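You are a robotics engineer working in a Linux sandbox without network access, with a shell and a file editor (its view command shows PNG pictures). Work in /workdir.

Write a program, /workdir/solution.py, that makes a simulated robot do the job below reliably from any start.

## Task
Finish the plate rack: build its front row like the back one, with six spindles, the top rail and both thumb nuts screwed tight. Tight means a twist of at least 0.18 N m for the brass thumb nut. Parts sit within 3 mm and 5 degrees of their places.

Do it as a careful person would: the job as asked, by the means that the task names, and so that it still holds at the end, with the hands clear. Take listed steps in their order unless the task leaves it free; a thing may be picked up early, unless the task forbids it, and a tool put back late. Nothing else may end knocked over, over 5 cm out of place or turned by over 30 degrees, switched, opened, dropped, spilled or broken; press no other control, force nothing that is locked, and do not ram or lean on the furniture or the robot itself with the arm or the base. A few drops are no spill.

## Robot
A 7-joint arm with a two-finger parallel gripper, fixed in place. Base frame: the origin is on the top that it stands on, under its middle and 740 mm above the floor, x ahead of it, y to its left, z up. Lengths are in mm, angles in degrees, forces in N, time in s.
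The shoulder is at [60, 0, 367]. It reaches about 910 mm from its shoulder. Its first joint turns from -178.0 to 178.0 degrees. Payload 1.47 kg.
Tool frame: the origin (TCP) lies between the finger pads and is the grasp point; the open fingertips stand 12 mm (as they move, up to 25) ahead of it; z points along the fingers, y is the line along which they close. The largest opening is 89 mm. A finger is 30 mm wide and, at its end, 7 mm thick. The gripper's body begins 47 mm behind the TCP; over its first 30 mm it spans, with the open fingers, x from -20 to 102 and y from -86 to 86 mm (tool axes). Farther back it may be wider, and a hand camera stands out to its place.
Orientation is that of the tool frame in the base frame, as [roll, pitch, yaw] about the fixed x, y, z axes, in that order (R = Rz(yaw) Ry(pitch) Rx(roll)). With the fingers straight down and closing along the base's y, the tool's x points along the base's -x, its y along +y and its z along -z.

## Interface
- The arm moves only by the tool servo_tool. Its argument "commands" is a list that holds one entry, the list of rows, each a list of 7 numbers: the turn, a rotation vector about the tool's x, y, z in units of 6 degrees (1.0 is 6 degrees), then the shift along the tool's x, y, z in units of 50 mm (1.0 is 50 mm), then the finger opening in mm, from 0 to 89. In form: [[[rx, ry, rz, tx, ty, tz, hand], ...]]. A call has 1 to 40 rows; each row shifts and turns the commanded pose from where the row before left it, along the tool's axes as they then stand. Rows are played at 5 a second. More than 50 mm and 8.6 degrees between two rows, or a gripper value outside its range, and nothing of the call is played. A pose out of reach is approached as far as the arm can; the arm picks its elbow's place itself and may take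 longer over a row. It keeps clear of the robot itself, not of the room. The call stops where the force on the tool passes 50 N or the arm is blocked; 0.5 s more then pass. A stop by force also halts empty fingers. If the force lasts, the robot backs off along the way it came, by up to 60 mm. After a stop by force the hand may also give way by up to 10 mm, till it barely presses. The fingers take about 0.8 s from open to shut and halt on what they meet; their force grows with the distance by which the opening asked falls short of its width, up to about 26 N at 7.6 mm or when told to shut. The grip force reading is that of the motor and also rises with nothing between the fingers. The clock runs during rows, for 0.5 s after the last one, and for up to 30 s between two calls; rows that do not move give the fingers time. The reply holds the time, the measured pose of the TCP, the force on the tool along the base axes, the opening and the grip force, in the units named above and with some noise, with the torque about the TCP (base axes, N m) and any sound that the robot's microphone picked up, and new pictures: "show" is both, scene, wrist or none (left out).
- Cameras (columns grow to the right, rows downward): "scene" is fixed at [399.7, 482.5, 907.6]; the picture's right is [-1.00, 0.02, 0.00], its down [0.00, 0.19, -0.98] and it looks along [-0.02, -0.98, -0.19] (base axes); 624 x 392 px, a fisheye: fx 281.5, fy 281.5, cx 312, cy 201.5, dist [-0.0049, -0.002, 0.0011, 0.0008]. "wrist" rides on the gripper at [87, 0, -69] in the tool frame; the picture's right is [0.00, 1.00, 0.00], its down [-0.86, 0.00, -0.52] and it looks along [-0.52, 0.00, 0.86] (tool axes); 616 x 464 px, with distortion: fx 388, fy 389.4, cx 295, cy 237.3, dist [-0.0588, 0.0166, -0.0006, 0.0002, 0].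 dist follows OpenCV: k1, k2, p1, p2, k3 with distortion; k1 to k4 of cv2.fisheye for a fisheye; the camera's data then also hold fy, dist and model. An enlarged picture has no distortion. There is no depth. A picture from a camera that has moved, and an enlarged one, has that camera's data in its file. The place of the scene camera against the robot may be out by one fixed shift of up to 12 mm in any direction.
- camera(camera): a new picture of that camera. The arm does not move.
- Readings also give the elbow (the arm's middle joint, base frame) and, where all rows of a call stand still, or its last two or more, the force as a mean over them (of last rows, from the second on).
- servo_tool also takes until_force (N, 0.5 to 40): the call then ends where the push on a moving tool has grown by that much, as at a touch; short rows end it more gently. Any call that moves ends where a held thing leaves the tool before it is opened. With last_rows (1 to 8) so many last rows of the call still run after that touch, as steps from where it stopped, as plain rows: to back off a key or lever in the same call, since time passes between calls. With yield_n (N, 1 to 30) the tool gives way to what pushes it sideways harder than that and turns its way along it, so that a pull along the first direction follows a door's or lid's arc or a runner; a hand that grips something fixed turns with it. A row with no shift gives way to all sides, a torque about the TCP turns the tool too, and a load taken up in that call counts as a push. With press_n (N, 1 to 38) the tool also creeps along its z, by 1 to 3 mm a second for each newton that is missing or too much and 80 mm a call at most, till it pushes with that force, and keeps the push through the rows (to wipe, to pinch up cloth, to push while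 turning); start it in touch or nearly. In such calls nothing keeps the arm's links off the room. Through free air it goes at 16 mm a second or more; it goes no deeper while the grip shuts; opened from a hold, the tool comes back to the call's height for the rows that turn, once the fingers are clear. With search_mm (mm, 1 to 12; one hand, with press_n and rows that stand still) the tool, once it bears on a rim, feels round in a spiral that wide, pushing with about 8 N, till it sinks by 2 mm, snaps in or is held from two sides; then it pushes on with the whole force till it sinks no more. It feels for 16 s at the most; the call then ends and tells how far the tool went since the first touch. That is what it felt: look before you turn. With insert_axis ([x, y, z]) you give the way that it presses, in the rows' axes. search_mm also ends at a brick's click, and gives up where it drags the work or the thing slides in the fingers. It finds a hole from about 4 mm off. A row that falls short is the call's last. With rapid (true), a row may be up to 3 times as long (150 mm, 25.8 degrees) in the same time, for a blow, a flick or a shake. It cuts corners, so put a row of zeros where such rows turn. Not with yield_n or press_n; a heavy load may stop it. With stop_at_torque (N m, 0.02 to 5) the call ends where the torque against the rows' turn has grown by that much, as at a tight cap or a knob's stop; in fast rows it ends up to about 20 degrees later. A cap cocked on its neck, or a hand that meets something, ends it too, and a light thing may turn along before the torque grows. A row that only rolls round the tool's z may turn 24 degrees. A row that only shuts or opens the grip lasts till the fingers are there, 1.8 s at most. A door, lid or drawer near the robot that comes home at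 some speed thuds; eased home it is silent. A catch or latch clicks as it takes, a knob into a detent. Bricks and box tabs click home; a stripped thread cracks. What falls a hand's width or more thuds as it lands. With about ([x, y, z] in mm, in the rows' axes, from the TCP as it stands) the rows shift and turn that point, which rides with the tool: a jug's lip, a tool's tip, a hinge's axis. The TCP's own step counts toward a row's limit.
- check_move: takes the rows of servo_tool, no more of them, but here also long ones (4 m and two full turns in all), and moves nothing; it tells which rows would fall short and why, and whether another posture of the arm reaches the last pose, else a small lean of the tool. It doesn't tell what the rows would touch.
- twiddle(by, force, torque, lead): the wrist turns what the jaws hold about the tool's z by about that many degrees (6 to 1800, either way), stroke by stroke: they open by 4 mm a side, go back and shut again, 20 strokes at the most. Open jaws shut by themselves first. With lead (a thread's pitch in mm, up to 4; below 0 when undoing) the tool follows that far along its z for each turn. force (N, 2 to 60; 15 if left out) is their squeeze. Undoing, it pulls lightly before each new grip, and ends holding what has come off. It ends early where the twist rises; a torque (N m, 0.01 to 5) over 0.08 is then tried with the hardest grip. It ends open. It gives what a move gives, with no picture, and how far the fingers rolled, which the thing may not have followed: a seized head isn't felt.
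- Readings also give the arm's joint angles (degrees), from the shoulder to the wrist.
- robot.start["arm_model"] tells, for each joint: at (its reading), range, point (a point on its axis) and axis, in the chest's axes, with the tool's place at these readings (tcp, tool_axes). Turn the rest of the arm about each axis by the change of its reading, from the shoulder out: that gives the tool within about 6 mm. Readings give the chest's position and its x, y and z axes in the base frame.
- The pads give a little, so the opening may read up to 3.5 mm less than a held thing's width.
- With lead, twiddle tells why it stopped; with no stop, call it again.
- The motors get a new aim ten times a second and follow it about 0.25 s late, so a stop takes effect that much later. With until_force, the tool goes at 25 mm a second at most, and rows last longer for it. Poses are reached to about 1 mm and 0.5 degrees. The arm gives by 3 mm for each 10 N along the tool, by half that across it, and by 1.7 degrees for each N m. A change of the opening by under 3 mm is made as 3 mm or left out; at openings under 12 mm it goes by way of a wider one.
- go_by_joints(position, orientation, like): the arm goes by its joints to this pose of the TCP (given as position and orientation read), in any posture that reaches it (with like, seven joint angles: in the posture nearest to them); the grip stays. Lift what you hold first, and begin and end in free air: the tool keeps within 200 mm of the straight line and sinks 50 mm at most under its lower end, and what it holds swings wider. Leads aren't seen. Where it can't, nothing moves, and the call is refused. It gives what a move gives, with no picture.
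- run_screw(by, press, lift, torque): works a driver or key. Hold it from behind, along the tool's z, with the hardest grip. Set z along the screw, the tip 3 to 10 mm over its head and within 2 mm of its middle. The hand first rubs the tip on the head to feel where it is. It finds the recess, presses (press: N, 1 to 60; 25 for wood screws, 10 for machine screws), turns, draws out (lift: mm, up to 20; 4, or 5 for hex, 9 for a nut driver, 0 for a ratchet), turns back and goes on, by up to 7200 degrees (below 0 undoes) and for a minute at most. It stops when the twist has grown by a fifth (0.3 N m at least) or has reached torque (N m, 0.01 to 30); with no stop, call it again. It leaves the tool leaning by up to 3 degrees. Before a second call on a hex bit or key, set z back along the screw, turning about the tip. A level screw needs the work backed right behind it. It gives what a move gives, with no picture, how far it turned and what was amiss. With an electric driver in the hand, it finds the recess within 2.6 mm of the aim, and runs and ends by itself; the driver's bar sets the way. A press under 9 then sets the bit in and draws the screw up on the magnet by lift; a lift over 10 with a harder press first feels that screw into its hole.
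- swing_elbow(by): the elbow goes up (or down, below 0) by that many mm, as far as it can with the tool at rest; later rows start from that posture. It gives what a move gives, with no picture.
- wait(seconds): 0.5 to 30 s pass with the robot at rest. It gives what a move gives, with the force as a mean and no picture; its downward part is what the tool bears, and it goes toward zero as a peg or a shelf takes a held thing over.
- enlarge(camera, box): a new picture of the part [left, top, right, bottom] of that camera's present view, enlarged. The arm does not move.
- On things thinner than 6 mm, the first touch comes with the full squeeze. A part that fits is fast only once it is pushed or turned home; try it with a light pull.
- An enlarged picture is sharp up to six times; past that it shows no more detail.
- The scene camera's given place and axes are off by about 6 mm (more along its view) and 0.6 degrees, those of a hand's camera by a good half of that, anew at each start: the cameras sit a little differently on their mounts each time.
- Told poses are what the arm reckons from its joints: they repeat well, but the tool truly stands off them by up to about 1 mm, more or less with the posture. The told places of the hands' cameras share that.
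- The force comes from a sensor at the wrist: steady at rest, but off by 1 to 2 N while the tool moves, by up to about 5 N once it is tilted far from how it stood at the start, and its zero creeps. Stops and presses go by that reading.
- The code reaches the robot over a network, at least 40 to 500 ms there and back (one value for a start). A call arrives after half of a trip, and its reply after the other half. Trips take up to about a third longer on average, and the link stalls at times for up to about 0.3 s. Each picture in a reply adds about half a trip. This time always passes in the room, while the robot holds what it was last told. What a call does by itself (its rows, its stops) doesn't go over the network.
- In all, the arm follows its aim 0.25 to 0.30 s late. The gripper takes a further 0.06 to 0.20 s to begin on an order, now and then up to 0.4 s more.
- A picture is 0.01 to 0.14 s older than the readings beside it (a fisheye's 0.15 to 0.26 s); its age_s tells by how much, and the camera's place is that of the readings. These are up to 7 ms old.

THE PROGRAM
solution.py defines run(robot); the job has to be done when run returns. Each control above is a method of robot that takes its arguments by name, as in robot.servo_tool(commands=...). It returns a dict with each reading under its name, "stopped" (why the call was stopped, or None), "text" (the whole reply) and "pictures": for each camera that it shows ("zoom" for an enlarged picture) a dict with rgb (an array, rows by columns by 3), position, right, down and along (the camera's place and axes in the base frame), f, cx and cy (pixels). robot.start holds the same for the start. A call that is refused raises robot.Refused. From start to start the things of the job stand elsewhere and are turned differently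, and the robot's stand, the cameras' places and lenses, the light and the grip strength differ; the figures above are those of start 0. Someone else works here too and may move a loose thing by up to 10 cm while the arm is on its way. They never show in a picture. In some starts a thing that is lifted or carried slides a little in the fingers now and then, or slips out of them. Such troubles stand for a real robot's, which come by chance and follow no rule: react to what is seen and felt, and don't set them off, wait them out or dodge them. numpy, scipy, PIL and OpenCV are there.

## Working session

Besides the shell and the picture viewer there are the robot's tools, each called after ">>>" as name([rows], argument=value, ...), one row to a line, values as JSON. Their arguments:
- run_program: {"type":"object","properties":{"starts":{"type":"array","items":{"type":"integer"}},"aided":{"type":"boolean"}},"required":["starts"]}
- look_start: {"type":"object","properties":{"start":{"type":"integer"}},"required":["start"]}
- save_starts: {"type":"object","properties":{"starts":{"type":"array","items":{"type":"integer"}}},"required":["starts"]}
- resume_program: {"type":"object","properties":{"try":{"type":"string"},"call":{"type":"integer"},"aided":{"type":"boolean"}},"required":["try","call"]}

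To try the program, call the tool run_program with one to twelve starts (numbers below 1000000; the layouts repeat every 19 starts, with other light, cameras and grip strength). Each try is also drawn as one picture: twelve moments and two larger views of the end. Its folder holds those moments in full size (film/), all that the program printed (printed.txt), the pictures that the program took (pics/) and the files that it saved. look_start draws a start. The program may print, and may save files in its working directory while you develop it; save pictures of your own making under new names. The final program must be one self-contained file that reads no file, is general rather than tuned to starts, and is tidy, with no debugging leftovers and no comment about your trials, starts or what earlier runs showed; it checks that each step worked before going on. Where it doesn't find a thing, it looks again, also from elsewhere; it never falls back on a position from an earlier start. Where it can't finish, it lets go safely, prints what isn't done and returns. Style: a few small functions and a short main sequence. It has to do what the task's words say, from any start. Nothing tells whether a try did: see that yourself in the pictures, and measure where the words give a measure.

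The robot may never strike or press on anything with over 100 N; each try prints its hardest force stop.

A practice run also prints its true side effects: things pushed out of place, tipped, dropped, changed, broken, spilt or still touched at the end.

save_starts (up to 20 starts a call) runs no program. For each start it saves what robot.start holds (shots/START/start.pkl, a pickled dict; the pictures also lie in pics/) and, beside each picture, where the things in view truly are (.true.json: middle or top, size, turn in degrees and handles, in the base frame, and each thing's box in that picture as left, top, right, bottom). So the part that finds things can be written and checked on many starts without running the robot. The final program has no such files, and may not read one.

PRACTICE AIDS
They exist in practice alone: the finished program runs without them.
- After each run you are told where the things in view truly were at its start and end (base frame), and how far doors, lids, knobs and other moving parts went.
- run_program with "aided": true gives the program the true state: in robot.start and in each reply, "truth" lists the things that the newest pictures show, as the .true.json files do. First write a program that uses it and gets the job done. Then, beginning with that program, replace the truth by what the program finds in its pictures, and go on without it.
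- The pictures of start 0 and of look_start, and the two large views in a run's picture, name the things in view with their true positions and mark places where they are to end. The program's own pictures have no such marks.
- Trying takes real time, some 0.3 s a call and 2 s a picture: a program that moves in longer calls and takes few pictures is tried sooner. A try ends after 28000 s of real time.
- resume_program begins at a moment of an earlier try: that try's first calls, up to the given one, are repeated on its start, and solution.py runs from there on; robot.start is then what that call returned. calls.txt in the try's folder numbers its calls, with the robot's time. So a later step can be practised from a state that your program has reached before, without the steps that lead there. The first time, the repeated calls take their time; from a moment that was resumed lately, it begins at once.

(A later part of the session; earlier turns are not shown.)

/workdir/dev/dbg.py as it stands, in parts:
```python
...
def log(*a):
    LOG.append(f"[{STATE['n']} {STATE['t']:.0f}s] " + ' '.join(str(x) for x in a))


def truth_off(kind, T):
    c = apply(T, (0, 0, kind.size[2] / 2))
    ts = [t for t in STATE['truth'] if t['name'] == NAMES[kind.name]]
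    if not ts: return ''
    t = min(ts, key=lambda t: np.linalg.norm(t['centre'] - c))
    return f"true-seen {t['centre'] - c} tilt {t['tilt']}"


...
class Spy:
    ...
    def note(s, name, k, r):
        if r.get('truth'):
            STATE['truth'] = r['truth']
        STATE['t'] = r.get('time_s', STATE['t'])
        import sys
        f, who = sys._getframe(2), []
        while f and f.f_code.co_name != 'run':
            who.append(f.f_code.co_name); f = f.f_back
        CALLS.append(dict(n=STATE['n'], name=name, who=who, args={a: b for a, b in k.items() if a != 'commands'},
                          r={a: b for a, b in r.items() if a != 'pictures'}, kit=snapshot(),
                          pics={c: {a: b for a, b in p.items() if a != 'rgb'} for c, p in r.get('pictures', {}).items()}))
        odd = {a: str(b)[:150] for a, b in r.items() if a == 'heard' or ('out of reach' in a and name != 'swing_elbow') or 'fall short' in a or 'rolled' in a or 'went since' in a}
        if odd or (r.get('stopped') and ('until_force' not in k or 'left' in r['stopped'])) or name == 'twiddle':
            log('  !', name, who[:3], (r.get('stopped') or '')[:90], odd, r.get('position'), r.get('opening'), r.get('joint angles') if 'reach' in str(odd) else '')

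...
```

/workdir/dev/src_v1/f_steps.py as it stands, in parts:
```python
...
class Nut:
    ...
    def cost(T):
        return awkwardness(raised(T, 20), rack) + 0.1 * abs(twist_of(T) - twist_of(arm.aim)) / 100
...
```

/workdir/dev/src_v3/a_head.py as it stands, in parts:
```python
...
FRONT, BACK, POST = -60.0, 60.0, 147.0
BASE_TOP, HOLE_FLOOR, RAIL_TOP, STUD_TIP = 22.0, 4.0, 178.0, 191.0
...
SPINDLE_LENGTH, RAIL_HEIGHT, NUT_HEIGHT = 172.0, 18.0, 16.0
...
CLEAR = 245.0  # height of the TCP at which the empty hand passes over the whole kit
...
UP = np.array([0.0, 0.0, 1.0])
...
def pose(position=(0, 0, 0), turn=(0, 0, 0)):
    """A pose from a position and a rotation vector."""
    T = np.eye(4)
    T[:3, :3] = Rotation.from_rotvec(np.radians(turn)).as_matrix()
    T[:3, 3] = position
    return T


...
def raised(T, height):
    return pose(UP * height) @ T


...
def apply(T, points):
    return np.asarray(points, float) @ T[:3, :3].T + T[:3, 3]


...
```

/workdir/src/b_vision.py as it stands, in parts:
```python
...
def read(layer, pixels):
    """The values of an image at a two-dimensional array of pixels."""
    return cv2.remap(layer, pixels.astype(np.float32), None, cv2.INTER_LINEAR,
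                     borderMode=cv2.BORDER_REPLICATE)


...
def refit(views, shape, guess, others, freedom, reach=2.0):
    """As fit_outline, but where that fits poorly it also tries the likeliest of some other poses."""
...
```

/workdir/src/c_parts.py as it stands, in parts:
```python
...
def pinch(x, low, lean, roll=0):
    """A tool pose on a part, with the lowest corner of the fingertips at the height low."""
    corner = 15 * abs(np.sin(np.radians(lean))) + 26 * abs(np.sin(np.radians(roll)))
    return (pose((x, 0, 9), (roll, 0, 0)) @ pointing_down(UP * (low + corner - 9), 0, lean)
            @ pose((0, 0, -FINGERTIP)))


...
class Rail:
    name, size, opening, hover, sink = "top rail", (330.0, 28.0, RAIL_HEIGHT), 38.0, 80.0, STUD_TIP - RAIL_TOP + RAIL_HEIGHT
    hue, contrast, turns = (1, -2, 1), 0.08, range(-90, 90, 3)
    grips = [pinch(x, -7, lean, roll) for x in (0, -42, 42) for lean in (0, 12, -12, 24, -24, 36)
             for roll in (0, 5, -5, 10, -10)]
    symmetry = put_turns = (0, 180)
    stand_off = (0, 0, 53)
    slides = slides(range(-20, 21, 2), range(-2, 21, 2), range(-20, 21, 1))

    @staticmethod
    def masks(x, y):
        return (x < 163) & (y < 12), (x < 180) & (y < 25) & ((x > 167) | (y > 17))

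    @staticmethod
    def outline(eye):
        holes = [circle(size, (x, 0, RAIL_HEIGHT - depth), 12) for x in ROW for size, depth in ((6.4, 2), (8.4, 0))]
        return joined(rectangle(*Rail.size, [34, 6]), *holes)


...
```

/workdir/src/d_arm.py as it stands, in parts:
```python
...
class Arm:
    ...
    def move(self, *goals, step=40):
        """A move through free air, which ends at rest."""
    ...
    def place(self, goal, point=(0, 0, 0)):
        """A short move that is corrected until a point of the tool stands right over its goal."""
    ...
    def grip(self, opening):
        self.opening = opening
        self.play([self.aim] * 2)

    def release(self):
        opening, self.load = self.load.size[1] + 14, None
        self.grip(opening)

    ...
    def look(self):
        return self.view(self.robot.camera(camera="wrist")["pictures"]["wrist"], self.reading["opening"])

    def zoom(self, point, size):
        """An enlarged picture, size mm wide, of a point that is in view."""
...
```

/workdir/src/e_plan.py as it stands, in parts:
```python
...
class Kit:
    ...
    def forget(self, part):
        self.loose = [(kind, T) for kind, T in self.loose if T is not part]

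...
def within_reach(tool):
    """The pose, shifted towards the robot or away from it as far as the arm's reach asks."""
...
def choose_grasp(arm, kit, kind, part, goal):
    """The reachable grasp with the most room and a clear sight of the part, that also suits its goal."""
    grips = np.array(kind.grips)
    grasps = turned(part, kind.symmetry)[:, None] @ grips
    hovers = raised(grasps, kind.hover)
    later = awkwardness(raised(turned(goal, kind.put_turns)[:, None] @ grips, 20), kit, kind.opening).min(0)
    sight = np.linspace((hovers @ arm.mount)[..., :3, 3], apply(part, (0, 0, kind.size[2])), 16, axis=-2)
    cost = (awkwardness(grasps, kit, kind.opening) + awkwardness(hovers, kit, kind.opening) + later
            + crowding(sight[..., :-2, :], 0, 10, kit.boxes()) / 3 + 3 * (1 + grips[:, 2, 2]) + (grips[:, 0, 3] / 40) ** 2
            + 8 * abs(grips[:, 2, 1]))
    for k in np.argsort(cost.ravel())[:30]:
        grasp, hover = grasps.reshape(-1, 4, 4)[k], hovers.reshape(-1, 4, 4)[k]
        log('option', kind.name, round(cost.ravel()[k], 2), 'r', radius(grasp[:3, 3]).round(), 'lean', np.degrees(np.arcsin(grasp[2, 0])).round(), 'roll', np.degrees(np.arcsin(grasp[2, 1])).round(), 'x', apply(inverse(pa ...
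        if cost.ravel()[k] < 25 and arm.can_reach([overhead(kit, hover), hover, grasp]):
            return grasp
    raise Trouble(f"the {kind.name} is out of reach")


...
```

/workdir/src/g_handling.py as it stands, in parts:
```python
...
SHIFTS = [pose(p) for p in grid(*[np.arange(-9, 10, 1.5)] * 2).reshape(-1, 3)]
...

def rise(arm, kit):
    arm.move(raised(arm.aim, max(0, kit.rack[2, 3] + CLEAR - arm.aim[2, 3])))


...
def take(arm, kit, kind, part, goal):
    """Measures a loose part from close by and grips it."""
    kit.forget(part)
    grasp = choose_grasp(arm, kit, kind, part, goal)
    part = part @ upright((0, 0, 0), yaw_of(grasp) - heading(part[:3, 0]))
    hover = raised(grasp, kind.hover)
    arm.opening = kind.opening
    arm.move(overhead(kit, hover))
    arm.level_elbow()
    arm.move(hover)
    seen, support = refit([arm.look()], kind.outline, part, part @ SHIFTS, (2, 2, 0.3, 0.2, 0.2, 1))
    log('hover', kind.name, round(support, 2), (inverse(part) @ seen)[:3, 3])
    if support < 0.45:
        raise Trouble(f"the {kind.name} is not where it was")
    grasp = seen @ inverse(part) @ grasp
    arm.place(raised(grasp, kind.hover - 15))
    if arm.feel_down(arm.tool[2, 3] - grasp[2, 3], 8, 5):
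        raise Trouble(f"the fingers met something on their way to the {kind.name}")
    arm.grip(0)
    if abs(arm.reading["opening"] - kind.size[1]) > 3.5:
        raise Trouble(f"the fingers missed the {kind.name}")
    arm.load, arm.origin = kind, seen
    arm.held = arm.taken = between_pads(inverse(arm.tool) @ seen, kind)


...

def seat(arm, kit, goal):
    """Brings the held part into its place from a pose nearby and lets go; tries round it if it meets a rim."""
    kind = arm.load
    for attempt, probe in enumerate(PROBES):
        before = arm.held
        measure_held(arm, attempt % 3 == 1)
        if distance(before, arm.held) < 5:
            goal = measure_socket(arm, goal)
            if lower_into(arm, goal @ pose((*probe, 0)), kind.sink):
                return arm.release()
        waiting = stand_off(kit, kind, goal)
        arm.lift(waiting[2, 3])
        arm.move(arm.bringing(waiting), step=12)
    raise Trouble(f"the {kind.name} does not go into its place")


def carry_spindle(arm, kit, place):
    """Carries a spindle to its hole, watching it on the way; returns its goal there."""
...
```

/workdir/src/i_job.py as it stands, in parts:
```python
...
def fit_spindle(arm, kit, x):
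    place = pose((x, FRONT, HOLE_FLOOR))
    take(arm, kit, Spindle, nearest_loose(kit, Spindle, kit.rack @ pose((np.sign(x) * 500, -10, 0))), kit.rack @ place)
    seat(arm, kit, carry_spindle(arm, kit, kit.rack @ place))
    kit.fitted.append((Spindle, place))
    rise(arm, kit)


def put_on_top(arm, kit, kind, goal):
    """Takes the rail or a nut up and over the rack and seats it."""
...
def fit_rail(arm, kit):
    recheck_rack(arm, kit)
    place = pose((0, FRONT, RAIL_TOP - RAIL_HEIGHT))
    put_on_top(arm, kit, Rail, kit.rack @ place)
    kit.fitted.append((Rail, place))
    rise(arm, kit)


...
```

```bash
cd /workdir; grep -v check_move runs/024_start33/log.txt | cut -c1-260 | tail -32; echo; grep -v check_move runs/022_start28/log.txt | cut -c1-260 | tail -8; for r in 015_start0 015_start17 015_start18 015_start9 016_start0; do tail -n 12 runs/$r/printed.txt | cut -c1-200 | tail -2; done
```

```text
[182 302s] lowered spindle True -4.5 [0.1, -0.4, 0.4]
[185 305s] tip [0.8]
[185 305s] held spindle 0.72 [ 0.4 -0.   0.1] [-0.  -0.5  0. ] true-seen [ 1.6 -1.2  4.3] tilt 1
[186 305s] socket 0.89 [ 0.1 -0.3  0. ]
[189 316s] lowered spindle False -4.7 [0.7, -0.1, 3.3]
[192 318s] tip [0.8]
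[192 318s] held spindle 0.73 [0.7 0.5 0.2] [ 0.2 -0.3  0. ] true-seen [ 1.4 -1.2  4.5] tilt 1
[193 318s] socket 0.89 [-0.   0.4  0. ]
[197 330s] lowered spindle True -4.3 [0.4, -0.4, 0.4]
[200 333s] tip [0.8]
[200 333s] held spindle 0.78 [ 0.2 -0.7  1. ] [-0.2  0.2  0. ] true-seen [ 1.6 -0.   3.3] tilt 0
[201 333s] socket 0.91 [ 0.1 -0.4 -0. ]
[205 345s] lowered spindle True -3.3 [1.2, 0.0, 0.3]
[207 349s] option spindle 0.01 r 294.0 lean -0.0 roll -0.0 x 1.0 span 223.0 [ 0. 32.  3.]
[211 354s] hover spindle 0.64 [-0.4  0.7  0. ]
[217 363s] SLID [ 0.   0.  -6.4] 0.69 [-1.4 -0.4 -6.3] true-seen [ 1.1 -1.2  6.2] tilt 0
[222 371s]   ! servo_tool ['play', 'move', 'carry_spindle'] stopped in row 5: the held thing left the tool; the commanded pose is now the measured one {} [269.8, -318.8, 209.5] 0.0 
[222 371s] EXC (arm, kit, Spindle, *carry_spindle(arm, kit, held, kit.rack @ place))
                             ~~~~~~~~~~~~~^^^^^^^^^^^^^^^^^^^^^^^^^^^^^^^^^^
  File "solution.py", line 1082, in carry_spindle
    arm.move(*way[:count], step=15)
    ~~~~~~~~^^^^^^^^^^^^^^^^^^^^^^^
  File "solution.py", line 641, in move
    stopped = self.play(self.path(goals, step) + [goals[-1]] * 2)
  File "solution.py", line 634, in play
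    raise Trouble("the fingers are empty")
<run_path>.Trouble: the fingers are empty

[222 371s] at [197.   -1.5 195.6] [('spindle', [197.0, 13.0, 78.0], 8, 27), ('rail', [-2.0, -155.0, 19.0], 0, 0), ('nut', [-259.0, -158.0, 8.0], 103, 0), ('nut', [239.0, -151.0, 8.0], 0, 0)]
[224 373s] then [('spindle', [212.0, 70.0, 6.0], -180, 90), ('rail', [-2.0, -155.0, 19.0], 0, 0), ('nut', [-259.0, -158.0, 8.0], 103, 0), ('nut', [239.0, -151.0, 8.0], 0, 0)]
[226 376s] then [('spindle', [212.0, 70.0, 6.0], -180, 90), ('rail', [-2.0, -155.0, 19.0], 0, 0), ('nut', [-259.0, -158.0, 8.0], 103, 0), ('nut', [239.0, -151.0, 8.0], 0, 0)]
[236 391s] AFTER [('spindle', [212.0, 70.0, 6.0], -180, 90), ('rail', [-2.0, -155.0, 19.0], 0, 0), ('nut', [-259.0, -158.0, 8.0], 103, 0), ('nut', [239.0, -151.0, 8.0], 0, 0)]

  File "solution.py", line 588, in move
    raise Trouble(f"the arm was stopped: {stopped}")
<run_path>.Trouble: the arm was stopped: stopped in row 7: the held thing left the tool; the commanded pose is now the measured one

[256 399s] at [-240.6 -160.7   89.8] [('rail', [-1.0, -60.0, 169.0], 0, 0), ('nut', [-237.0, -164.0, 8.0], -149, 0), ('nut', [240.0, -151.0, 8.0], 0, 0)]
[258 400s] then [('rail', [-1.0, -60.0, 169.0], 0, 0), ('nut', [-237.0, -164.0, 8.0], -149, 0), ('nut', [240.0, -151.0, 8.0], 0, 0)]
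[260 403s] then [('rail', [-1.0, -60.0, 169.0], 0, 0), ('nut', [-237.0, -164.0, 8.0], -149, 0), ('nut', [240.0, -151.0, 8.0], 0, 0)]
[267 413s] AFTER [('rail', [-1.0, -60.0, 169.0], 0, 0), ('nut', [-237.0, -164.0, 8.0], -149, 0), ('nut', [240.0, -151.0, 8.0], 0, 0)]

end 137 201.4

end 157 293.2

end 94 154.9

end 50 82.1
<run_path>.Trouble: the arm was stopped: stopped in row 10: the held thing left the tool; the commanded pose is now the measured one
end 88 139.5
```

```bash
cd /workdir; cp -r src dev/src_v4; python - <<'EOF'
import re
def sub(f, a, b, n=1):
    s=open(f).read(); assert a in s, (f, a); open(f,'w').write(s.replace(a,b,n))
sub('src/c_parts.py', '''(330.0, 28.0, RAIL_HEIGHT), 38.0, 80.0''', '''(330.0, 28.0, RAIL_HEIGHT), 35.0, 80.0''')
sub('src/c_parts.py', '''    grips = [pinch(x, -7, lean, roll) for x in (0, -42, 42) for lean in (0, 12, -12, 24, -24, 36)
             for roll in (0, 5, -5, 10, -10)]''', '''    grips = [pinch(x, low, lean, roll) for x in (0, -42, 42) for lean in (0, 12, -12, 24, -24, 36)
             for low, roll in ((-7, 0), (-3, 5), (-3, -5), (3, 8.5), (3, -8.5))]''')
sub('src/e_plan.py', '''np.argsort(cost.ravel())[:30]''', '''np.argsort(cost.ravel())[:120]''')
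sub('src/e_plan.py', '''        log('option', kind.name''', '''        if cost.ravel()[k] < 25: log('option', kind.name''')
sub('src/g_handling.py', '''    arm.move(raised(arm.aim, max(0, kit.rack[2, 3] + CLEAR - arm.aim[2, 3])))
''', '''    heights = np.linspace(0, max(0, kit.rack[2, 3] + CLEAR - arm.aim[2, 3]), 4)[1:]
    arm.move(*[within_reach(raised(arm.aim, height)) for height in heights])
''')
sub('src/g_handling.py', '''    kit.forget(part)
    grasp = choose_grasp''', '''    kit.forget(part)
    arm.grip(kind.opening)
    grasp = choose_grasp''')
sub('src/g_handling.py', '''    arm.opening = kind.opening
    arm.move(overhead''', '''    arm.move(overhead''')
sub('src/g_handling.py', '''                return arm.release()
''', '''                arm.release()
                return goal
''')
open('src/g_handling.py','a').write('''def confirm(arm, kit, kind, goal):
    """Backs off from a part that it has let go, and checks that it sits in its place."""
    arm.move(*[within_reach(raised(arm.aim, share * kind.hover)) for share in (0.5, 1)])
    top = UP * kind.size[2]
    view = arm.look() if kind is Rail else arm.zoom(apply(goal, top), 60)
    seen, share = refit([view], kind.outline, goal, goal @ SHIFTS, (2, 2, 0.3, 0.2, 0.2, 1))
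    log('confirm', kind.name, round(share, 2), apply(seen, top) - apply(goal, top), truth_off(kind, seen))
    arm.look()


''')
sub('src/i_job.py', '''    seat(arm, kit, carry_spindle(arm, kit, kit.rack @ place))
''', '''    confirm(arm, kit, Spindle, seat(arm, kit, carry_spindle(arm, kit, kit.rack @ place)))
''')
sub('src/i_job.py', '''    seat(arm, kit, goal)
''', '''    return seat(arm, kit, goal)
''')
sub('src/i_job.py', '''    put_on_top(arm, kit, Rail, kit.rack @ place)
''', '''    confirm(arm, kit, Rail, put_on_top(arm, kit, Rail, kit.rack @ place))
''')
sub('src/i_job.py', '''            break
    rise(arm, kit)
''', '''            break
    confirm(arm, kit, Nut, kit.rack @ pose((x, FRONT, RAIL_TOP)))
    rise(arm, kit)
''')
EOF
tail -c 300 src/g_handling.py | cat -A | tail -5; sed -i "s/or 'fall short' in a //" dev/dbg.py; dev/build.sh
```

```text
    seen, share = refit([view], kind.outline, goal, goal @ SHIFTS, (2, 2, 0.3, 0.2, 0.2, 1))$
    log('confirm', kind.name, round(share, 2), apply(seen, top) - apply(goal, top), truth_off(kind, seen))$
    arm.look()$
$
$
1328 solution.py
```

>>> run_program(starts=[46,56,42,43,47,51,53,57], aided=true)

```text
start 46: the program ran to its end; ended at 473 s after 312 calls; force stops 0; side effects: none; picture: runs/028_start46/film.png
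truly, at the start (base frame, mm): plate rack middle [350.0, 112.0, 111.0], turned -89.0 degrees; maple spindle middle [272.0, 351.0, 100.0], turned -89.0 degrees; maple spindle middle [342.0, 352.0, 100.0], turned -89.0 degrees; maple spindle middle [412.0, 353.0, 100.0], turned -89.0 degrees; maple spindle middle [279.0, -129.0, 100.0], turned -89.0 degrees; maple spindle middle [349.0, -128.0, 100.0], turned -89.0 degrees; maple spindle middle [419.0, -127.0, 100.0], turned -89.0 degrees; walnut top rail middle [195.0, 109.0, 33.0], turned -89.0 degrees; brass thumb nut middle [182.0, 330.0, 22.0], turned -5.0 degrees; brass thumb nut middle [204.0, -131.0, 22.0], turned -89.0 degrees; cup hinge middle [520.0, 485.0, 22.0], turned -94.0 degrees; cup hinge middle [570.0, 483.0, 22.0], turned -88.0 degrees; plate rack kit board middle [315.0, 111.0, 19.0], turned -89.0 degrees; cup hinge middle [621.0, 487.0, 22.0], turned -87.0 degrees; cup hinge middle [517.0, 558.0, 22.0], turned -92.0 degrees; cup hinge middle [569.0, 562.0, 22.0], turned -89.0 degrees
truly, at the end (base frame, mm): plate rack middle [350.0, 111.0, 111.0], turned -89.0 degrees; maple spindle middle [291.0, 48.0, 104.0], turned -29.0 degrees; maple spindle middle [292.0, 6.0, 104.0], turned -30.0 degrees; walnut top rail middle [290.0, 111.0, 183.0], turned -89.0 degrees; brass thumb nut middle [205.0, 302.0, 22.0], turned 65.0 degrees; brass thumb nut middle [204.0, -131.0, 22.0], turned -89.0 degrees
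<run_path>.Trouble: the fingers are empty
end 312 471.9

start 56: the program ran to its end; ended at 994 s after 384 calls; force stops 0; side effects: none; picture: runs/028_start56/film.png
truly, at the start (base frame, mm): plate rack middle [344.0, 158.0, 111.0], turned -89.0 degrees; maple spindle middle [266.0, 398.0, 100.0], turned -89.0 degrees; maple spindle middle [336.0, 398.0, 100.0], turned -89.0 degrees; maple spindle middle [406.0, 399.0, 100.0], turned -89.0 degrees; maple spindle middle [271.0, -82.0, 100.0], turned -89.0 degrees; maple spindle middle [341.0, -82.0, 100.0], turned -89.0 degrees; maple spindle middle [411.0, -81.0, 100.0], turned -89.0 degrees; walnut top rail middle [189.0, 157.0, 33.0], turned -89.0 degrees; brass thumb nut middle [196.0, -83.0, 22.0], turned -89.0 degrees
truly, at the end (base frame, mm): plate rack middle [343.0, 158.0, 111.0], turned -89.0 degrees; maple spindle middle [282.0, 220.0, 104.0], turned -104.0 degrees; maple spindle middle [283.0, 178.0, 104.0], turned -102.0 degrees; maple spindle middle [282.0, 262.0, 104.0], turned -89.0 degrees; maple spindle middle [284.0, 94.0, 104.0], turned -45.0 degrees; maple spindle middle [283.0, 136.0, 104.0], turned -45.0 degrees; maple spindle middle [284.0, 52.0, 104.0], turned -30.0 degrees; walnut top rail middle [283.0, 157.0, 183.0], turned -89.0 degrees; brass thumb nut middle [282.0, 304.0, 200.0], turned 19.0 degrees; brass thumb nut middle [285.0, 10.0, 200.0], turned -77.0 degrees; plate rack kit board middle [309.0, 158.0, 19.0], turned -89.0 degrees
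end 384 993.2

start 42: the program ran to its end; ended at 821 s after 345 calls; force stops 0; side effects: none; picture: runs/028_start42/film.png
truly, at the start (base frame, mm): plate rack middle [583.0, 180.0, 231.0], turned 91.0 degrees; maple spindle middle [661.0, -59.0, 220.0], turned 91.0 degrees; maple spindle middle [591.0, -60.0, 220.0], turned 91.0 degrees; maple spindle middle [521.0, -61.0, 220.0], turned 91.0 degrees; maple spindle middle [655.0, 421.0, 220.0], turned 91.0 degrees; maple spindle middle [585.0, 420.0, 220.0], turned 91.0 degrees; maple spindle middle [515.0, 419.0, 220.0], turned 91.0 degrees; walnut top rail middle [738.0, 182.0, 153.0], turned 91.0 degrees; brass thumb nut middle [736.0, -58.0, 142.0], turned 91.0 degrees; brass thumb nut middle [730.0, 422.0, 142.0], turned 91.0 degrees; cup hinge middle [430.0, -185.0, 142.0], turned 85.0 degrees; cup hinge middle [380.0, -183.0, 142.0], turned 92.0 degrees; plate rack kit board middle [618.0, 180.0, 139.0], turned 91.0 degrees; cup hinge middle [328.0, -187.0, 142.0], turned 93.0 degrees; cup hinge middle [433.0, -258.0, 142.0], turned 88.0 degrees; cup hinge middle [381.0, -261.0, 142.0], turned 91.0 degrees
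truly, at the end (base frame, mm): plate rack middle [583.0, 180.0, 231.0], turned 91.0 degrees; maple spindle middle [644.0, 118.0, 224.0], turned 121.0 degrees; maple spindle middle [643.0, 160.0, 224.0], turned 135.0 degrees; maple spindle middle [644.0, 76.0, 224.0], turned 75.0 degrees; maple spindle middle [642.0, 244.0, 224.0], turned 91.0 degrees; maple spindle middle [642.0, 202.0, 224.0], turned 76.0 degrees; maple spindle middle [641.0, 286.0, 224.0], turned 76.0 degrees; walnut top rail middle [643.0, 181.0, 303.0], turned 91.0 degrees; brass thumb nut middle [645.0, 34.0, 320.0], turned 84.0 degrees; brass thumb nut middle [641.0, 328.0, 320.0], turned 88.0 degrees; plate rack kit board middle [618.0, 180.0, 139.0], turned 91.0 degrees
end 345 820.2

start 43: the program ran to its end; ended at 945 s after 347 calls; force stops 0; side effects: none; picture: runs/028_start43/film.png
truly, at the start (base frame, mm): plate rack middle [401.0, -331.0, 111.0], turned 180.0 degrees; maple spindle middle [641.0, -257.0, 100.0], turned 180.0 degrees; maple spindle middle [641.0, -327.0, 100.0], turned 180.0 degrees; maple spindle middle [641.0, -397.0, 100.0], turned 180.0 degrees; maple spindle middle [161.0, -255.0, 100.0], turned 180.0 degrees; maple spindle middle [161.0, -325.0, 100.0], turned 180.0 degrees; maple spindle middle [161.0, -395.0, 100.0], turned 180.0 degrees; walnut top rail middle [401.0, -176.0, 33.0], turned 180.0 degrees; brass thumb nut middle [641.0, -182.0, 22.0], turned 180.0 degrees; brass thumb nut middle [161.0, -180.0, 22.0], turned 180.0 degrees
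truly, at the end (base frame, mm): plate rack middle [401.0, -330.0, 111.0], turned 180.0 degrees; maple spindle middle [464.0, -270.0, 104.0], turned 165.0 degrees; maple spindle middle [422.0, -270.0, 104.0], turned 165.0 degrees; maple spindle middle [506.0, -270.0, 104.0], turned 150.0 degrees; maple spindle middle [338.0, -269.0, 104.0], turned -165.0 degrees; maple spindle middle [380.0, -269.0, 104.0], turned -150.0 degrees; maple spindle middle [296.0, -269.0, 104.0], turned -150.0 degrees; walnut top rail middle [402.0, -269.0, 183.0], turned 180.0 degrees; brass thumb nut middle [548.0, -270.0, 200.0], turned 157.0 degrees; brass thumb nut middle [254.0, -269.0, 200.0], turned 177.0 degrees; plate rack kit board middle [401.0, -296.0, 19.0], turned 180.0 degrees
end 347 944.6

start 47: the program ran to its end; ended at 648 s after 376 calls; force stops 0; side effects: none; picture: runs/028_start47/film.png
truly, at the start (base frame, mm): plate rack middle [430.0, -377.0, 111.0], turned -177.0 degrees; maple spindle middle [666.0, -291.0, 100.0], turned -177.0 degrees; maple spindle middle [670.0, -361.0, 100.0], turned -177.0 degrees; maple spindle middle [673.0, -431.0, 100.0], turned -177.0 degrees; maple spindle middle [187.0, -313.0, 100.0], turned -177.0 degrees; maple spindle middle [190.0, -383.0, 100.0], turned -177.0 degrees; maple spindle middle [193.0, -452.0, 100.0], turned -177.0 degrees; walnut top rail middle [423.0, -222.0, 33.0], turned -177.0 degrees; brass thumb nut middle [660.0, -202.0, 22.0], turned 35.0 degrees; brass thumb nut middle [183.0, -238.0, 22.0], turned -177.0 degrees; plate rack kit board middle [428.0, -342.0, 19.0], turned -177.0 degrees
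truly, at the end (base frame, mm): plate rack middle [431.0, -376.0, 111.0], turned -177.0 degrees; maple spindle middle [491.0, -313.0, 104.0], turned 170.0 degrees; maple spindle middle [449.0, -315.0, 104.0], turned 153.0 degrees; maple spindle middle [533.0, -311.0, 104.0], turned -72.0 degrees; maple spindle middle [365.0, -319.0, 104.0], turned -146.0 degrees; maple spindle middle [407.0, -317.0, 104.0], turned -147.0 degrees; maple spindle middle [323.0, -321.0, 104.0], turned -147.0 degrees; walnut top rail middle [428.0, -316.0, 183.0], turned -177.0 degrees; brass thumb nut middle [574.0, -309.0, 200.0], turned 15.0 degrees; brass thumb nut middle [186.0, -254.0, 22.0], turned -175.0 degrees; plate rack kit board middle [428.0, -342.0, 19.0], turned -177.0 degrees
<run_path>.Trouble: the fingers are empty
end 376 647.9

start 51: the program ran to its end; ended at 892 s after 356 calls; force stops 0; side effects: none; picture: runs/028_start51/film.png
truly, at the start (base frame, mm): plate rack middle [589.0, 2.0, 111.0], turned -134.0 degrees; maple spindle middle [701.0, 227.0, 100.0], turned -134.0 degrees; maple spindle middle [751.0, 179.0, 100.0], turned -134.0 degrees; maple spindle middle [802.0, 130.0, 100.0], turned -134.0 degrees; maple spindle middle [369.0, -120.0, 100.0], turned -134.0 degrees; maple spindle middle [419.0, -168.0, 100.0], turned -134.0 degrees; maple spindle middle [470.0, -217.0, 100.0], turned -134.0 degrees; walnut top rail middle [477.0, 109.0, 33.0], turned -134.0 degrees; brass thumb nut middle [629.0, 288.0, 22.0], turned 123.0 degrees; brass thumb nut middle [315.0, -68.0, 22.0], turned -134.0 degrees; plate rack kit board middle [564.0, 26.0, 19.0], turned -134.0 degrees
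truly, at the end (base frame, mm): plate rack middle [588.0, 2.0, 111.0], turned -134.0 degrees; maple spindle middle [588.0, 89.0, 104.0], turned -148.0 degrees; maple spindle middle [559.0, 59.0, 104.0], turned -163.0 degrees; maple spindle middle [617.0, 119.0, 104.0], turned -44.0 degrees; maple spindle middle [501.0, -2.0, 104.0], turned -119.0 degrees; maple spindle middle [530.0, 28.0, 104.0], turned -100.0 degrees; maple spindle middle [472.0, -32.0, 104.0], turned -103.0 degrees; walnut top rail middle [545.0, 44.0, 183.0], turned -134.0 degrees; brass thumb nut middle [646.0, 150.0, 200.0], turned 89.0 degrees; brass thumb nut middle [443.0, -63.0, 200.0], turned -108.0 degrees; plate rack kit board middle [564.0, 26.0, 19.0], turned -134.0 degrees
end 356 891.8

start 53: the program ran to its end; ended at 335 s after 281 calls; force stops 0; side effects: plate spindle3 is still touched; picture: runs/028_start53/film.png
truly, at the start (base frame, mm): plate rack middle [585.0, 88.0, 231.0], turned 87.0 degrees; maple spindle middle [646.0, -156.0, 220.0], turned 87.0 degrees; maple spindle middle [576.0, -152.0, 220.0], turned 87.0 degrees; maple spindle middle [506.0, -148.0, 220.0], turned 87.0 degrees; maple spindle middle [674.0, 323.0, 220.0], turned 87.0 degrees; maple spindle middle [604.0, 327.0, 220.0], turned 87.0 degrees; maple spindle middle [534.0, 331.0, 220.0], turned 87.0 degrees; walnut top rail middle [740.0, 79.0, 153.0], turned 87.0 degrees; brass thumb nut middle [721.0, -161.0, 142.0], turned 87.0 degrees; brass thumb nut middle [749.0, 319.0, 142.0], turned 87.0 degrees
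truly, at the end (base frame, mm): plate rack middle [585.0, 88.0, 231.0], turned 87.0 degrees; maple spindle middle [641.0, 21.0, 224.0], turned 128.0 degrees; maple spindle middle [644.0, 63.0, 224.0], turned 131.0 degrees; maple spindle middle [625.0, -11.0, 283.0], turned 128.0 degrees; maple spindle middle [674.0, 323.0, 220.0], turned 87.0 degrees; maple spindle middle [604.0, 327.0, 220.0], turned 87.0 degrees; maple spindle middle [534.0, 331.0, 220.0], turned 87.0 degrees; walnut top rail middle [740.0, 79.0, 153.0], turned 87.0 degrees; brass thumb nut middle [721.0, -161.0, 142.0], turned 87.0 degrees; plate rack kit board middle [620.0, 86.0, 139.0], turned 87.0 degrees; cup hinge middle [430.0, -285.0, 142.0], turned 85.0 degrees; cup hinge middle [380.0, -283.0, 142.0], turned 92.0 degrees
<run_path>.Trouble: the spindle does not go into its place
end 281 334.6

start 57: the program ran to its end; ended at 910 s after 345 calls; force stops 0; side effects: none; picture: runs/028_start57/film.png
truly, at the start (base frame, mm): plate rack middle [574.0, 78.0, 231.0], turned 90.0 degrees; maple spindle middle [648.0, -163.0, 220.0], turned 90.0 degrees; maple spindle middle [578.0, -162.0, 220.0], turned 90.0 degrees; maple spindle middle [508.0, -162.0, 220.0], turned 90.0 degrees; maple spindle middle [650.0, 317.0, 220.0], turned 90.0 degrees; maple spindle middle [580.0, 318.0, 220.0], turned 90.0 degrees; maple spindle middle [510.0, 318.0, 220.0], turned 90.0 degrees; walnut top rail middle [729.0, 77.0, 153.0], turned 90.0 degrees; brass thumb nut middle [723.0, -163.0, 142.0], turned 90.0 degrees; brass thumb nut middle [725.0, 317.0, 142.0], turned 90.0 degrees
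truly, at the end (base frame, mm): plate rack middle [573.0, 77.0, 231.0], turned 90.0 degrees; maple spindle middle [633.0, 14.0, 224.0], turned 134.0 degrees; maple spindle middle [633.0, 56.0, 224.0], turned 135.0 degrees; maple spindle middle [632.0, -28.0, 224.0], turned 75.0 degrees; maple spindle middle [634.0, 140.0, 224.0], turned 90.0 degrees; maple spindle middle [633.0, 98.0, 224.0], turned 89.0 degrees; maple spindle middle [634.0, 182.0, 224.0], turned 89.0 degrees; walnut top rail middle [633.0, 78.0, 303.0], turned 90.0 degrees; brass thumb nut middle [632.0, -70.0, 320.0], turned 85.0 degrees; brass thumb nut middle [634.0, 224.0, 320.0], turned 73.0 degrees; plate rack kit board middle [609.0, 77.0, 139.0], turned 90.0 degrees
end 345 909.8
```

```bash
cd /workdir; for s in 46 47; do echo == $s; grep -vE "option|level|twiddle" runs/028_start$s/log.txt | grep -E "SLID|held thumb|left|at \[|AFTER|lowered thumb|hover thumb" | cut -c1-230 | tail -14; done; echo == 53;  grep -vE "option|level" runs/028_start53/log.txt | cut -c1-200 | sed -n '12,60p'
```

```text
== 46
[207 304s] SLID [0. 0. 0.] 0.57 [0.7 0.2 0.4] true-seen [-0.2 -0.1 -0.5] tilt 0
[245 355s] SLID [-0.  0.  0.] 0.54 [0.5 0.2 0.3] true-seen [ 0.4 -0.2  0. ] tilt 0
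[291 439s] hover thumb nut 0.91 [ 0.3 -0.5  0.1]
[300 456s]   ! servo_tool ['play', 'move', 'put_on_top'] stopped in row 5: the held thing left the tool; the commanded pose is now the measured one {'heard': 'thud'} [199.4, 350.1, 202.2] 0.0 
[300 456s] at [-240.9 -146.4  188.1] [('rail', [-0.0, -60.0, 169.0], 0, 0), ('nut', [-193.0, -142.0, 8.0], 154, 180), ('nut', [240.0, -150.0, 8.0], 0, 0)]
[312 472s] AFTER [('rail', [-0.0, -60.0, 169.0], 0, 0), ('nut', [-193.0, -142.0, 8.0], 154, 180), ('nut', [240.0, -150.0, 8.0], 0, 0)]
== 47
[310 405s] hover thumb nut 0.93 [-0.  -0.5  0.1]
[317 418s] held thumb nut 0.77 [ 1.8 -0.  -0. ] [-0.   0.7  0. ] true-seen [-1.4  1.  -1.5] tilt 0
[320 422s] lowered thumb nut True 7.7 [0.8, -2.4, 0.3]
[323 425s] held thumb nut 0.81 [-0.  0. -0.] [-0.   0.3  0. ] true-seen [-0.7  1.  -1.9] tilt 1
[330 434s] lowered thumb nut True 6.9 [0.9, -0.6, 0.5]
[333 437s] held thumb nut 0.81 [ 0.2 -0.1 -0. ] [-0.  0.  0.] true-seen [-1.1  1.8 -1.3] tilt 1
[337 443s] lowered thumb nut True 1.5 [1.1, -1.1, -0.2]
[357 622s] hover thumb nut 0.94 [ 0.1 -0.1  0. ]
[362 632s]   ! servo_tool ['play', 'move', 'put_on_top'] stopped in row 4: the held thing left the tool; the commanded pose is now the measured one {'heard': 'thud'} [188.0, -283.9, 186.6] 0.0 
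[362 632s] at [ 238.1 -103.3  172.5] [('rail', [-0.0, -60.0, 169.0], 0, 0), ('nut', [-146.0, -61.0, 186.0], -168, 0), ('nut', [239.0, -133.0, 8.0], 2, 0)]
[376 648s] AFTER [('rail', [-0.0, -60.0, 169.0], 0, 0), ('nut', [-146.0, -61.0, 186.0], -168, 0), ('nut', [239.0, -133.0, 8.0], 2, 0)]
== 53
[103 128s] held spindle 0.65 [0.6] [-0.3  0.1 -0.5] true-seen [-1.4  0.  -3. ] tilt 0
[104 128s] socket 0.95 [ 0.1 -0.7  0. ]
[108 137s] lowered spindle True 1.7 [0.1, 0.2, 0.9]
[111 140s] confirm spindle 0.64 [-0.8 -0.2  0. ] true-seen [-0.5  0.3 -0.9] tilt 0
[118 147s] hover spindle 0.54 [-0.1 -1.3 -0. ]
[124 155s] changed 0.21
[125 155s] SLID [  0.  -0. -16.] 0.51 [  0.3   0.2 -16.1] true-seen [-5.3  1.3 -7.2] tilt 3
[140 168s] held spindle 0.51 [0.5] [-2.4 -0.1 -0.6] true-seen [-4.3 -1.6 -6.1] tilt 1
[142 168s] SLID [0. 0. 0.] 0.47 [-2.4 -0.1 -0.5] true-seen [-5.3 -1.7 -6.2] tilt 1
[143 168s] held spindle 0.54 [0.5] [-2.4 -0.1 -0.5] true-seen [-5.4 -1.5 -6.2] tilt 1
[144 168s] socket 0.96 [ 0.2 -0.8  0. ]
[150 179s] lowered spindle True 13.7 [-0.2, 0.6, 0.5]
[151 182s] lowered spindle True 13.6 [-0.1, 0.3, 1.3]
[154 185s] changed 0.22
[155 185s] SLID [  0.   0. -24.] 0.5 [-8.3 -0.1  9.5] true-seen [-4.9 -1.6 -5.7] tilt 1
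[156 185s] held spindle 0.29 [0.1] [-0.  -1.6 -0.3] true-seen [-9.6 -2.9 28. ] tilt 1
[160 188s] held spindle 0.28 [0.2] [ 1.4 -1.8 -0.4] true-seen [-10.1  -3.3  28.7] tilt 1
[162 188s] SLID [0. 0. 0.] 0.49 [-6.  -0.4 39.5] true-seen [ -5.9  -1.8 -11.1] tilt 1
[163 188s] held spindle 0.29 [0.2] [ 1.3 -1.7 -0.4] true-seen [-10.1  -3.3  28.7] tilt 1
[164 188s] socket 0.96 [-0.1 -0.2  0. ]
[167 198s] lowered spindle False -6.7 [-0.5, 0.3, 0.2]
[171 201s] held spindle 0.27 [0.2] [ 1.3 -1.7 -0.3] true-seen [-9.9 -2.8 28.3] tilt 1
[173 201s] SLID [0. 0. 0.] 0.49 [-5.9 -0.6 39.9] true-seen [ -6.3  -1.3 -11.8] tilt 1
[174 201s] held spindle 0.25 [0.2] [ 1.4 -1.7 -0.3] true-seen [-10.2  -3.   28.3] tilt 1
[175 201s] socket 0.96 [-0. -0.  0.]
[179 211s] lowered spindle False -7.0 [-0.3, 0.3, 0.2]
[183 215s] SLID [0. 0. 0.] 0.5 [-8.3 -0.4 33.5] true-seen [-4.3 -1.4 -6.1] tilt 1
[184 215s] held spindle 0.24 [0.2] [ 1.3 -1.7 -0.4] true-seen [-9.9 -3.  27.7] tilt 1
[185 215s] socket 0.96 [-0.1  0.   0. ]
[190 226s] lowered spindle False -6.9 [-0.3, -0.3, 0.1]
[194 229s] held spindle 0.26 [0.1] [ 1.  -1.7 -0.4] true-seen [-9.4 -3.2 28.3] tilt 1
[196 229s] SLID [-0. -0.  0.] 0.49 [-8.2 -0.5 33.4] true-seen [-4.  -1.5 -5.4] tilt 1
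[197 229s] held spindle 0.28 [0.1] [ 1.1 -1.7 -0.4] true-seen [-9.2 -3.2 28.3] tilt 1
[198 229s] socket 0.96 [ 0.3  0.1 -0. ]
[204 242s] lowered spindle False -7.2 [-0.4, 0.0, -0.1]
[208 245s] held spindle 0.27 [0.1] [ 0.9 -1.7 -0.3] true-seen [-9.4 -3.6 27.7] tilt 1
[210 245s] SLID [0. 0. 0.] 0.51 [-8.4 -0.4 33.3] true-seen [-3.8 -1.8 -4.8] tilt 1
[211 245s] held spindle 0.3 [0.2] [ 0.9 -1.8 -0.4] true-seen [-9.2 -3.5 28.8] tilt 1
[212 245s] socket 0.96 [0.  0.2 0. ]
[218 258s] lowered spindle False -6.4 [-0.4, 0.0, 0.5]
[222 261s] SLID [-0.  0.  0.] 0.49 [-8.4 -0.4 33.1] true-seen [-4.2 -1.5 -5.7] tilt 1
[223 261s] held spindle 0.28 [0.1] [ 1.  -1.7 -0.3] true-seen [-9.7 -3.2 27.7] tilt 1
[224 261s] socket 0.96 [-0.1 -0.4  0. ]
[230 274s] lowered spindle False -6.6 [-0.6, 0.0, 0.1]
[234 277s] held spindle 0.27 [0.2] [ 1.4 -1.6 -0.3] true-seen [-9.4 -2.8 28. ] tilt 1
[236 277s] SLID [ 0. -0. -0.] 0.48 [-8.4 -0.  33.2] true-seen [-4.5 -1.6 -5.4] tilt 1
[237 277s] held spindle 0.28 [0.2] [ 1.3 -1.6 -0.3] true-seen [-9.3 -2.8 28. ] tilt 1
[238 277s] socket 0.96 [-0.3  0.2  0. ]
[241 286s] lowered spindle False -6.7 [-0.6, 0.3, 0.0]
```

```bash
cd /workdir; for s in 56 42 43 47 51 57; do echo == $s; grep -E "confirm|SLID|changed" runs/028_start$s/log.txt | cut -c1-130; grep -E "lowered (top|thumb)|held thumb" runs/028_start$s/log.txt | cut -c1-150; grep twiddle runs/028_start$s/log.txt | grep -oE "rolled': '[0-9]+" | cut -d\' -f3 | tr '\n' ' '; done
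```

```text
== 56
[54 106s] changed 0.52
[58 112s] changed 0.13
[75 140s] confirm spindle 0.85 [-0.5 -0.5  0.1] true-seen [ 0.7  0.9 -0.4] tilt 0
[94 169s] changed 0.54
[110 196s] confirm spindle 0.84 [0.  0.  0.1] true-seen [ 0.7  0.5 -0.3] tilt 0
[147 255s] confirm spindle 0.81 [-0.4 -0.7  0.1] true-seen [ 1.5  1.2 -0.4] tilt 0
[184 314s] confirm spindle 0.8 [ 0.5 -0.2  0. ] true-seen [ 0.7  0.5 -0.3] tilt 0
[203 344s] changed 0.49
[205 347s] changed 0.51
[224 378s] confirm spindle 0.81 [-0.6 -0.1  0.1] true-seen [ 0.9  0.4 -0.3] tilt 0
[258 434s] confirm spindle 0.82 [-0.3 -0.5  0.1] true-seen [ 1.2  0.7 -0.3] tilt 0
[312 537s] confirm top rail 0.7 [ 0.1 -0.1  0. ] true-seen [ 0.2 -0.6 -0.3] tilt 0
[349 768s] confirm thumb nut 0.98 [ 0.1 -0.3  0.1] true-seen [ 1.   0.6 -0.3] tilt 0
[380 987s] confirm thumb nut 0.96 [-0.1  0.1  0.1] true-seen [ 0.6 -0.6 -0.4] tilt 0
[277 472s] lowered top rail True 30.7 [0.5, -0.8, 0.0]
[286 488s] lowered top rail True 30.8 [0.3, -0.6, 0.4]
[291 497s] lowered top rail True 32.3 [-0.2, -0.1, 0.5]
[299 511s] lowered top rail True 29.7 [0.3, -1.3, 0.8]
[300 513s] lowered top rail True 28.9 [0.5, -1.0, -0.4]
[309 533s] lowered top rail True 0.7 [0.6, 0.0, 0.3]
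[331 575s] held thumb nut 0.94 [-1.1 -0.   0. ] [ 0.   0.7 -0. ] true-seen [ 1.   0.8 -0.4] tilt 0
[337 586s] lowered thumb nut True -0.0 [-0.2, 0.0, 0.3]
[366 802s] held thumb nut 0.7 [-1.  -0.2  0. ] [-0.   0.5  0. ] true-seen [ 1.  -0.2  0.1] tilt 0
[370 810s] lowered thumb nut True 4.8 [-0.3, -0.2, -0.2]
[371 812s] lowered thumb nut True -0.1 [-0.4, -0.7, 1.0]
1080 900 243 930 950 295 == 42
[48 76s] changed 0.45
[60 89s] changed 0.52
[73 107s] confirm spindle 0.64 [-0.7 -0.4  0. ] true-seen [ 0.4  0.3 -0.1] tilt 0
[100 140s] changed 0.4
[111 155s] confirm spindle 0.72 [-1.2  0.1  0. ] true-seen [ 0.2 -0.2 -0.1] tilt 0
[131 180s] changed 0.54
[147 201s] confirm spindle 0.62 [-0.2 -0.1  0. ] true-seen [ 0.2 -0.  -0.1] tilt 0
[182 247s] confirm spindle 0.58 [-0.6 -0.4  0. ] true-seen [-0.   0.2 -0.1] tilt 0
[217 292s] confirm spindle 0.62 [ 0.1 -0.3  0. ] true-seen [-0.2  0.2 -0.1] tilt 0
[255 341s] confirm spindle 0.65 [-0.9 -0.7  0. ] true-seen [ 0.2  0.5 -0.1] tilt 0
[277 384s] confirm top rail 0.61 [0.5 0.8 0. ] true-seen [ 0.5 -0.7 -0. ] tilt 0
[304 606s] confirm thumb nut 0.94 [-0.1 -0.   0.1] true-seen [ 0.3 -1.  -0.1] tilt 0
[341 815s] confirm thumb nut 0.91 [-0.2  0.2  0.1] true-seen [ 0.5 -0.  -0.1] tilt 0
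[274 380s] lowered top rail True -0.3 [-1.1, 0.2, -0.3]
[292 411s] held thumb nut 0.89 [ 0.3 -0.1  0. ] [ 0.   0.1 -0. ] true-seen [-0.2 -0.3 -0.3] tilt 0
[295 416s] lowered thumb nut True 0.0 [-0.3, 0.1, -0.3]
[325 640s] held thumb nut 0.66 [-0.2  0.1  0. ] [ 0.  0. -0.] true-seen [ 0.4 -0.6  0.3] tilt 0
[329 646s] lowered thumb nut True -0.2 [0.0, 0.3, 0.2]
1060 900 444 1060 900 207 == 43
[67 115s] confirm spindle 0.85 [-0.1  1.3  0.1] true-seen [ 0.7 -0.5 -0.7] tilt 0
[108 175s] confirm spindle 0.87 [-0.6  0.6  0.1] true-seen [ 1.  -0.8 -0.7] tilt 0
[145 229s] confirm spindle 0.77 [-0.2  1.   0.1] true-seen [ 0.7 -0.8 -0.7] tilt 0
[182 283s] confirm spindle 0.86 [-0.6  0.7  0.1] true-seen [ 0.8 -0.4 -0.7] tilt 0
[206 317s] changed 0.38
[216 333s] confirm spindle 0.79 [ 0.3 -0.1  0. ] true-seen [ 0.2 -0.9 -0.6] tilt 0
[230 353s] changed 0.52
[232 356s] changed 0.39
[234 359s] changed 0.43
[250 383s] confirm spindle 0.84 [0.2 0.6 0. ] true-seen [-0.1 -0.5 -0.7] tilt 0
[275 432s] confirm top rail 0.65 [ 0.4  0.3 -0.3] true-seen [ 0.4 -0.1 -0.4] tilt 0
[305 726s] confirm thumb nut 0.97 [-0.4  0.4  0.1] true-seen [ 0.2 -0.4 -0.7] tilt 0
[342 934s] confirm thumb nut 0.91 [1.1 0.1 0.1] true-seen [-0.8 -0.5 -0.8] tilt 0
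[272 429s] lowered top rail True -0.5 [-1.0, 0.1, 0.5]
[293 466s] held thumb nut 0.94 [-0.4 -0.   0. ] [-0.   0.6  0. ] true-seen [-0.  -0.6 -0.3] tilt 0
[296 472s] lowered thumb nut True 0.0 [-0.5, 0.3, 0.3]
[326 765s] held thumb nut 0.95 [ 0.5 -0.  -0. ] [-0.   0.8  0. ] true-seen [-0.4  1.4 -0.6] tilt 0
[330 772s] lowered thumb nut True -0.0 [-0.8, 0.9, 1.0]
1090 900 721 450 1100 900 140 == 47
[70 100s] confirm spindle 0.73 [-0.4  0.9  0.1] true-seen [ 0.3 -0.7 -0.1] tilt 0
[112 150s] confirm spindle 0.78 [ 0.5 -0.4  0.1] true-seen [ 0.7  0.6 -0.1] tilt 0
[138 181s] changed 0.18
[150 196s] confirm spindle 0.53 [ 0.9  1.4 -0. ] true-seen [-0.3  0.2 -0.1] tilt 1
[190 245s] confirm spindle 0.8 [-0.2  1.   0.1] true-seen [ 1.2 -0.7 -0.1] tilt 0
[227 288s] confirm spindle 0.84 [-0.3  1.8  0.1] true-seen [ 1.1 -0.5 -0.1] tilt 0
[262 330s] confirm spindle 0.78 [-0.7  0.9  0.1] true-seen [ 1.3  0.1 -0.1] tilt 0
[299 390s] confirm top rail 0.69 [ 1.  -0.1 -0. ] true-seen [ 0.4  0.1 -0. ] tilt 0
[346 608s] confirm thumb nut 0.92 [-0.6  2.3  0.1] true-seen [-0.2 -0.4 -0.2] tilt 0
[289 371s] lowered top rail True 27.8 [0.4, 0.4, 0.2]
[290 373s] lowered top rail True 27.1 [0.4, 0.3, -0.8]
[295 381s] lowered top rail True 27.7 [-0.1, -0.5, -0.5]
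[296 386s] lowered top rail True -0.4 [-3.9, 1.4, 1.8]
[317 418s] held thumb nut 0.77 [ 1.8 -0.  -0. ] [-0.   0.7  0. ] true-seen [-1.4  1.  -1.5] tilt 0
[320 422s] lowered thumb nut True 7.7 [0.8, -2.4, 0.3]
[323 425s] held thumb nut 0.81 [-0.  0. -0.] [-0.   0.3  0. ] true-seen [-0.7  1.  -1.9] tilt 1
[330 434s] lowered thumb nut True 6.9 [0.9, -0.6, 0.5]
[333 437s] held thumb nut 0.81 [ 0.2 -0.1 -0. ] [-0.  0.  0.] true-seen [-1.1  1.8 -1.3] tilt 1
[337 443s] lowered thumb nut True 1.5 [1.1, -1.1, -0.2]
1060 920 182 == 51
[70 114s] confirm spindle 0.75 [-0.1  0.1  0.1] true-seen [ 0.7  0.  -0.9] tilt 0
[109 168s] confirm spindle 0.82 [-0.8  0.3  0.1] true-seen [ 0.2  0.6 -0.9] tilt 0
[136 201s] SLID [ 0. -0.  0.] 0.43 [ 1.1 -0.1  0.3] true-seen [-0.6  0.6 -0.4] tilt 0
[144 216s] confirm spindle 0.44 [-0.4 -0.8  0. ] true-seen [-0.2  0.9 -0.9] tilt 0
[164 246s] changed -0.41
[185 276s] confirm spindle 0.8 [-1.  -0.1  0.1] true-seen [ 0.5  0.1 -0.9] tilt 0
[206 305s] changed 0.53
[225 333s] confirm spindle 0.81 [-0.1 -0.4  0.1] true-seen [-0.   0.6 -0.9] tilt 0
[256 375s] confirm spindle 0.75 [-0.8 -0.3  0.1] true-seen [ 0.7  0.8 -0.9] tilt 0
[284 427s] confirm top rail 0.55 [ 0.5  0.7 -0.2] true-seen [-0.1  0.2 -0.6] tilt 0
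[321 653s] confirm thumb nut 0.95 [ 0.  -0.4  0.1] true-seen [ 0.   0.7 -0.9] tilt 0
[352 884s] confirm thumb nut 0.92 [-0.8  0.4  0.1] true-seen [-0.2  0.1 -0.9] tilt 0
[281 423s] lowered top rail True -0.3 [-0.5, -0.2, 0.0]
[302 459s] held thumb nut 0.93 [-0.3 -0.1  0. ] [-0.   0.4  0. ] true-seen [-0.2  0.8 -1.6] tilt 0
[309 470s] lowered thumb nut True 0.5 [-1.1, 0.6, -0.5]
[338 684s] held thumb nut 0.94 [-0.4  0.   0. ] [-0.   0.8  0. ] true-seen [ 0.1  0.8 -0.6] tilt 0
[341 690s] lowered thumb nut True -0.1 [0.0, 0.1, 0.0]
1060 920 269 1050 900 423 == 57
[64 103s] confirm spindle 0.7 [-0.4 -0.6  0. ] true-seen [0.6 0.8 0.4] tilt 0
[103 157s] confirm spindle 0.78 [0.4 0.4 0. ] true-seen [0.7 0.5 0.4] tilt 0
[118 177s] changed 0.51
[120 180s] changed 0.51
[126 187s] changed 0.52
[128 190s] changed 0.51
[136 202s] confirm spindle 0.66 [-0.4  0.3  0. ] true-seen [0.9 0.6 0.4] tilt 0
[173 255s] confirm spindle 0.72 [-0.8 -0.1  0. ] true-seen [0.8 0.4 0.4] tilt 0
[209 305s] confirm spindle 0.67 [-1.1 -0.4  0.1] true-seen [0.3 0.4 0.4] tilt 0
[225 327s] changed 0.52
[244 354s] confirm spindle 0.73 [-0.2 -0.5  0. ] true-seen [-0.2  0.4  0.4] tilt 0
[269 402s] confirm top rail 0.69 [ 0.1  0.6 -0. ] true-seen [-0.4  0.6  0.5] tilt 0
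[303 688s] confirm thumb nut 0.94 [-1.5 -0.9  0.1] true-seen [0.  0.8 0.3] tilt 0
[341 904s] confirm thumb nut 0.89 [-0.9 -0.3  0.1] true-seen [0.2 0.5 0.4] tilt 0
[266 398s] lowered top rail True -0.5 [0.0, 0.5, 0.4]
[286 432s] held thumb nut 0.9 [-0.1  0.1  0. ] [ 0.   0.2 -0. ] true-seen [0.4 0.3 1.2] tilt 0
[290 439s] lowered thumb nut True -0.1 [0.3, 0.5, 0.0]
[322 720s] held thumb nut 0.86 [-0.6  0.1  0. ] [ 0.   0.2 -0. ] true-seen [0.6 0.1 0.9] tilt 0
[329 732s] lowered thumb nut True -0.3 [0.6, -0.1, 0.2]
1070 900 479 204 1060 900 206 
```

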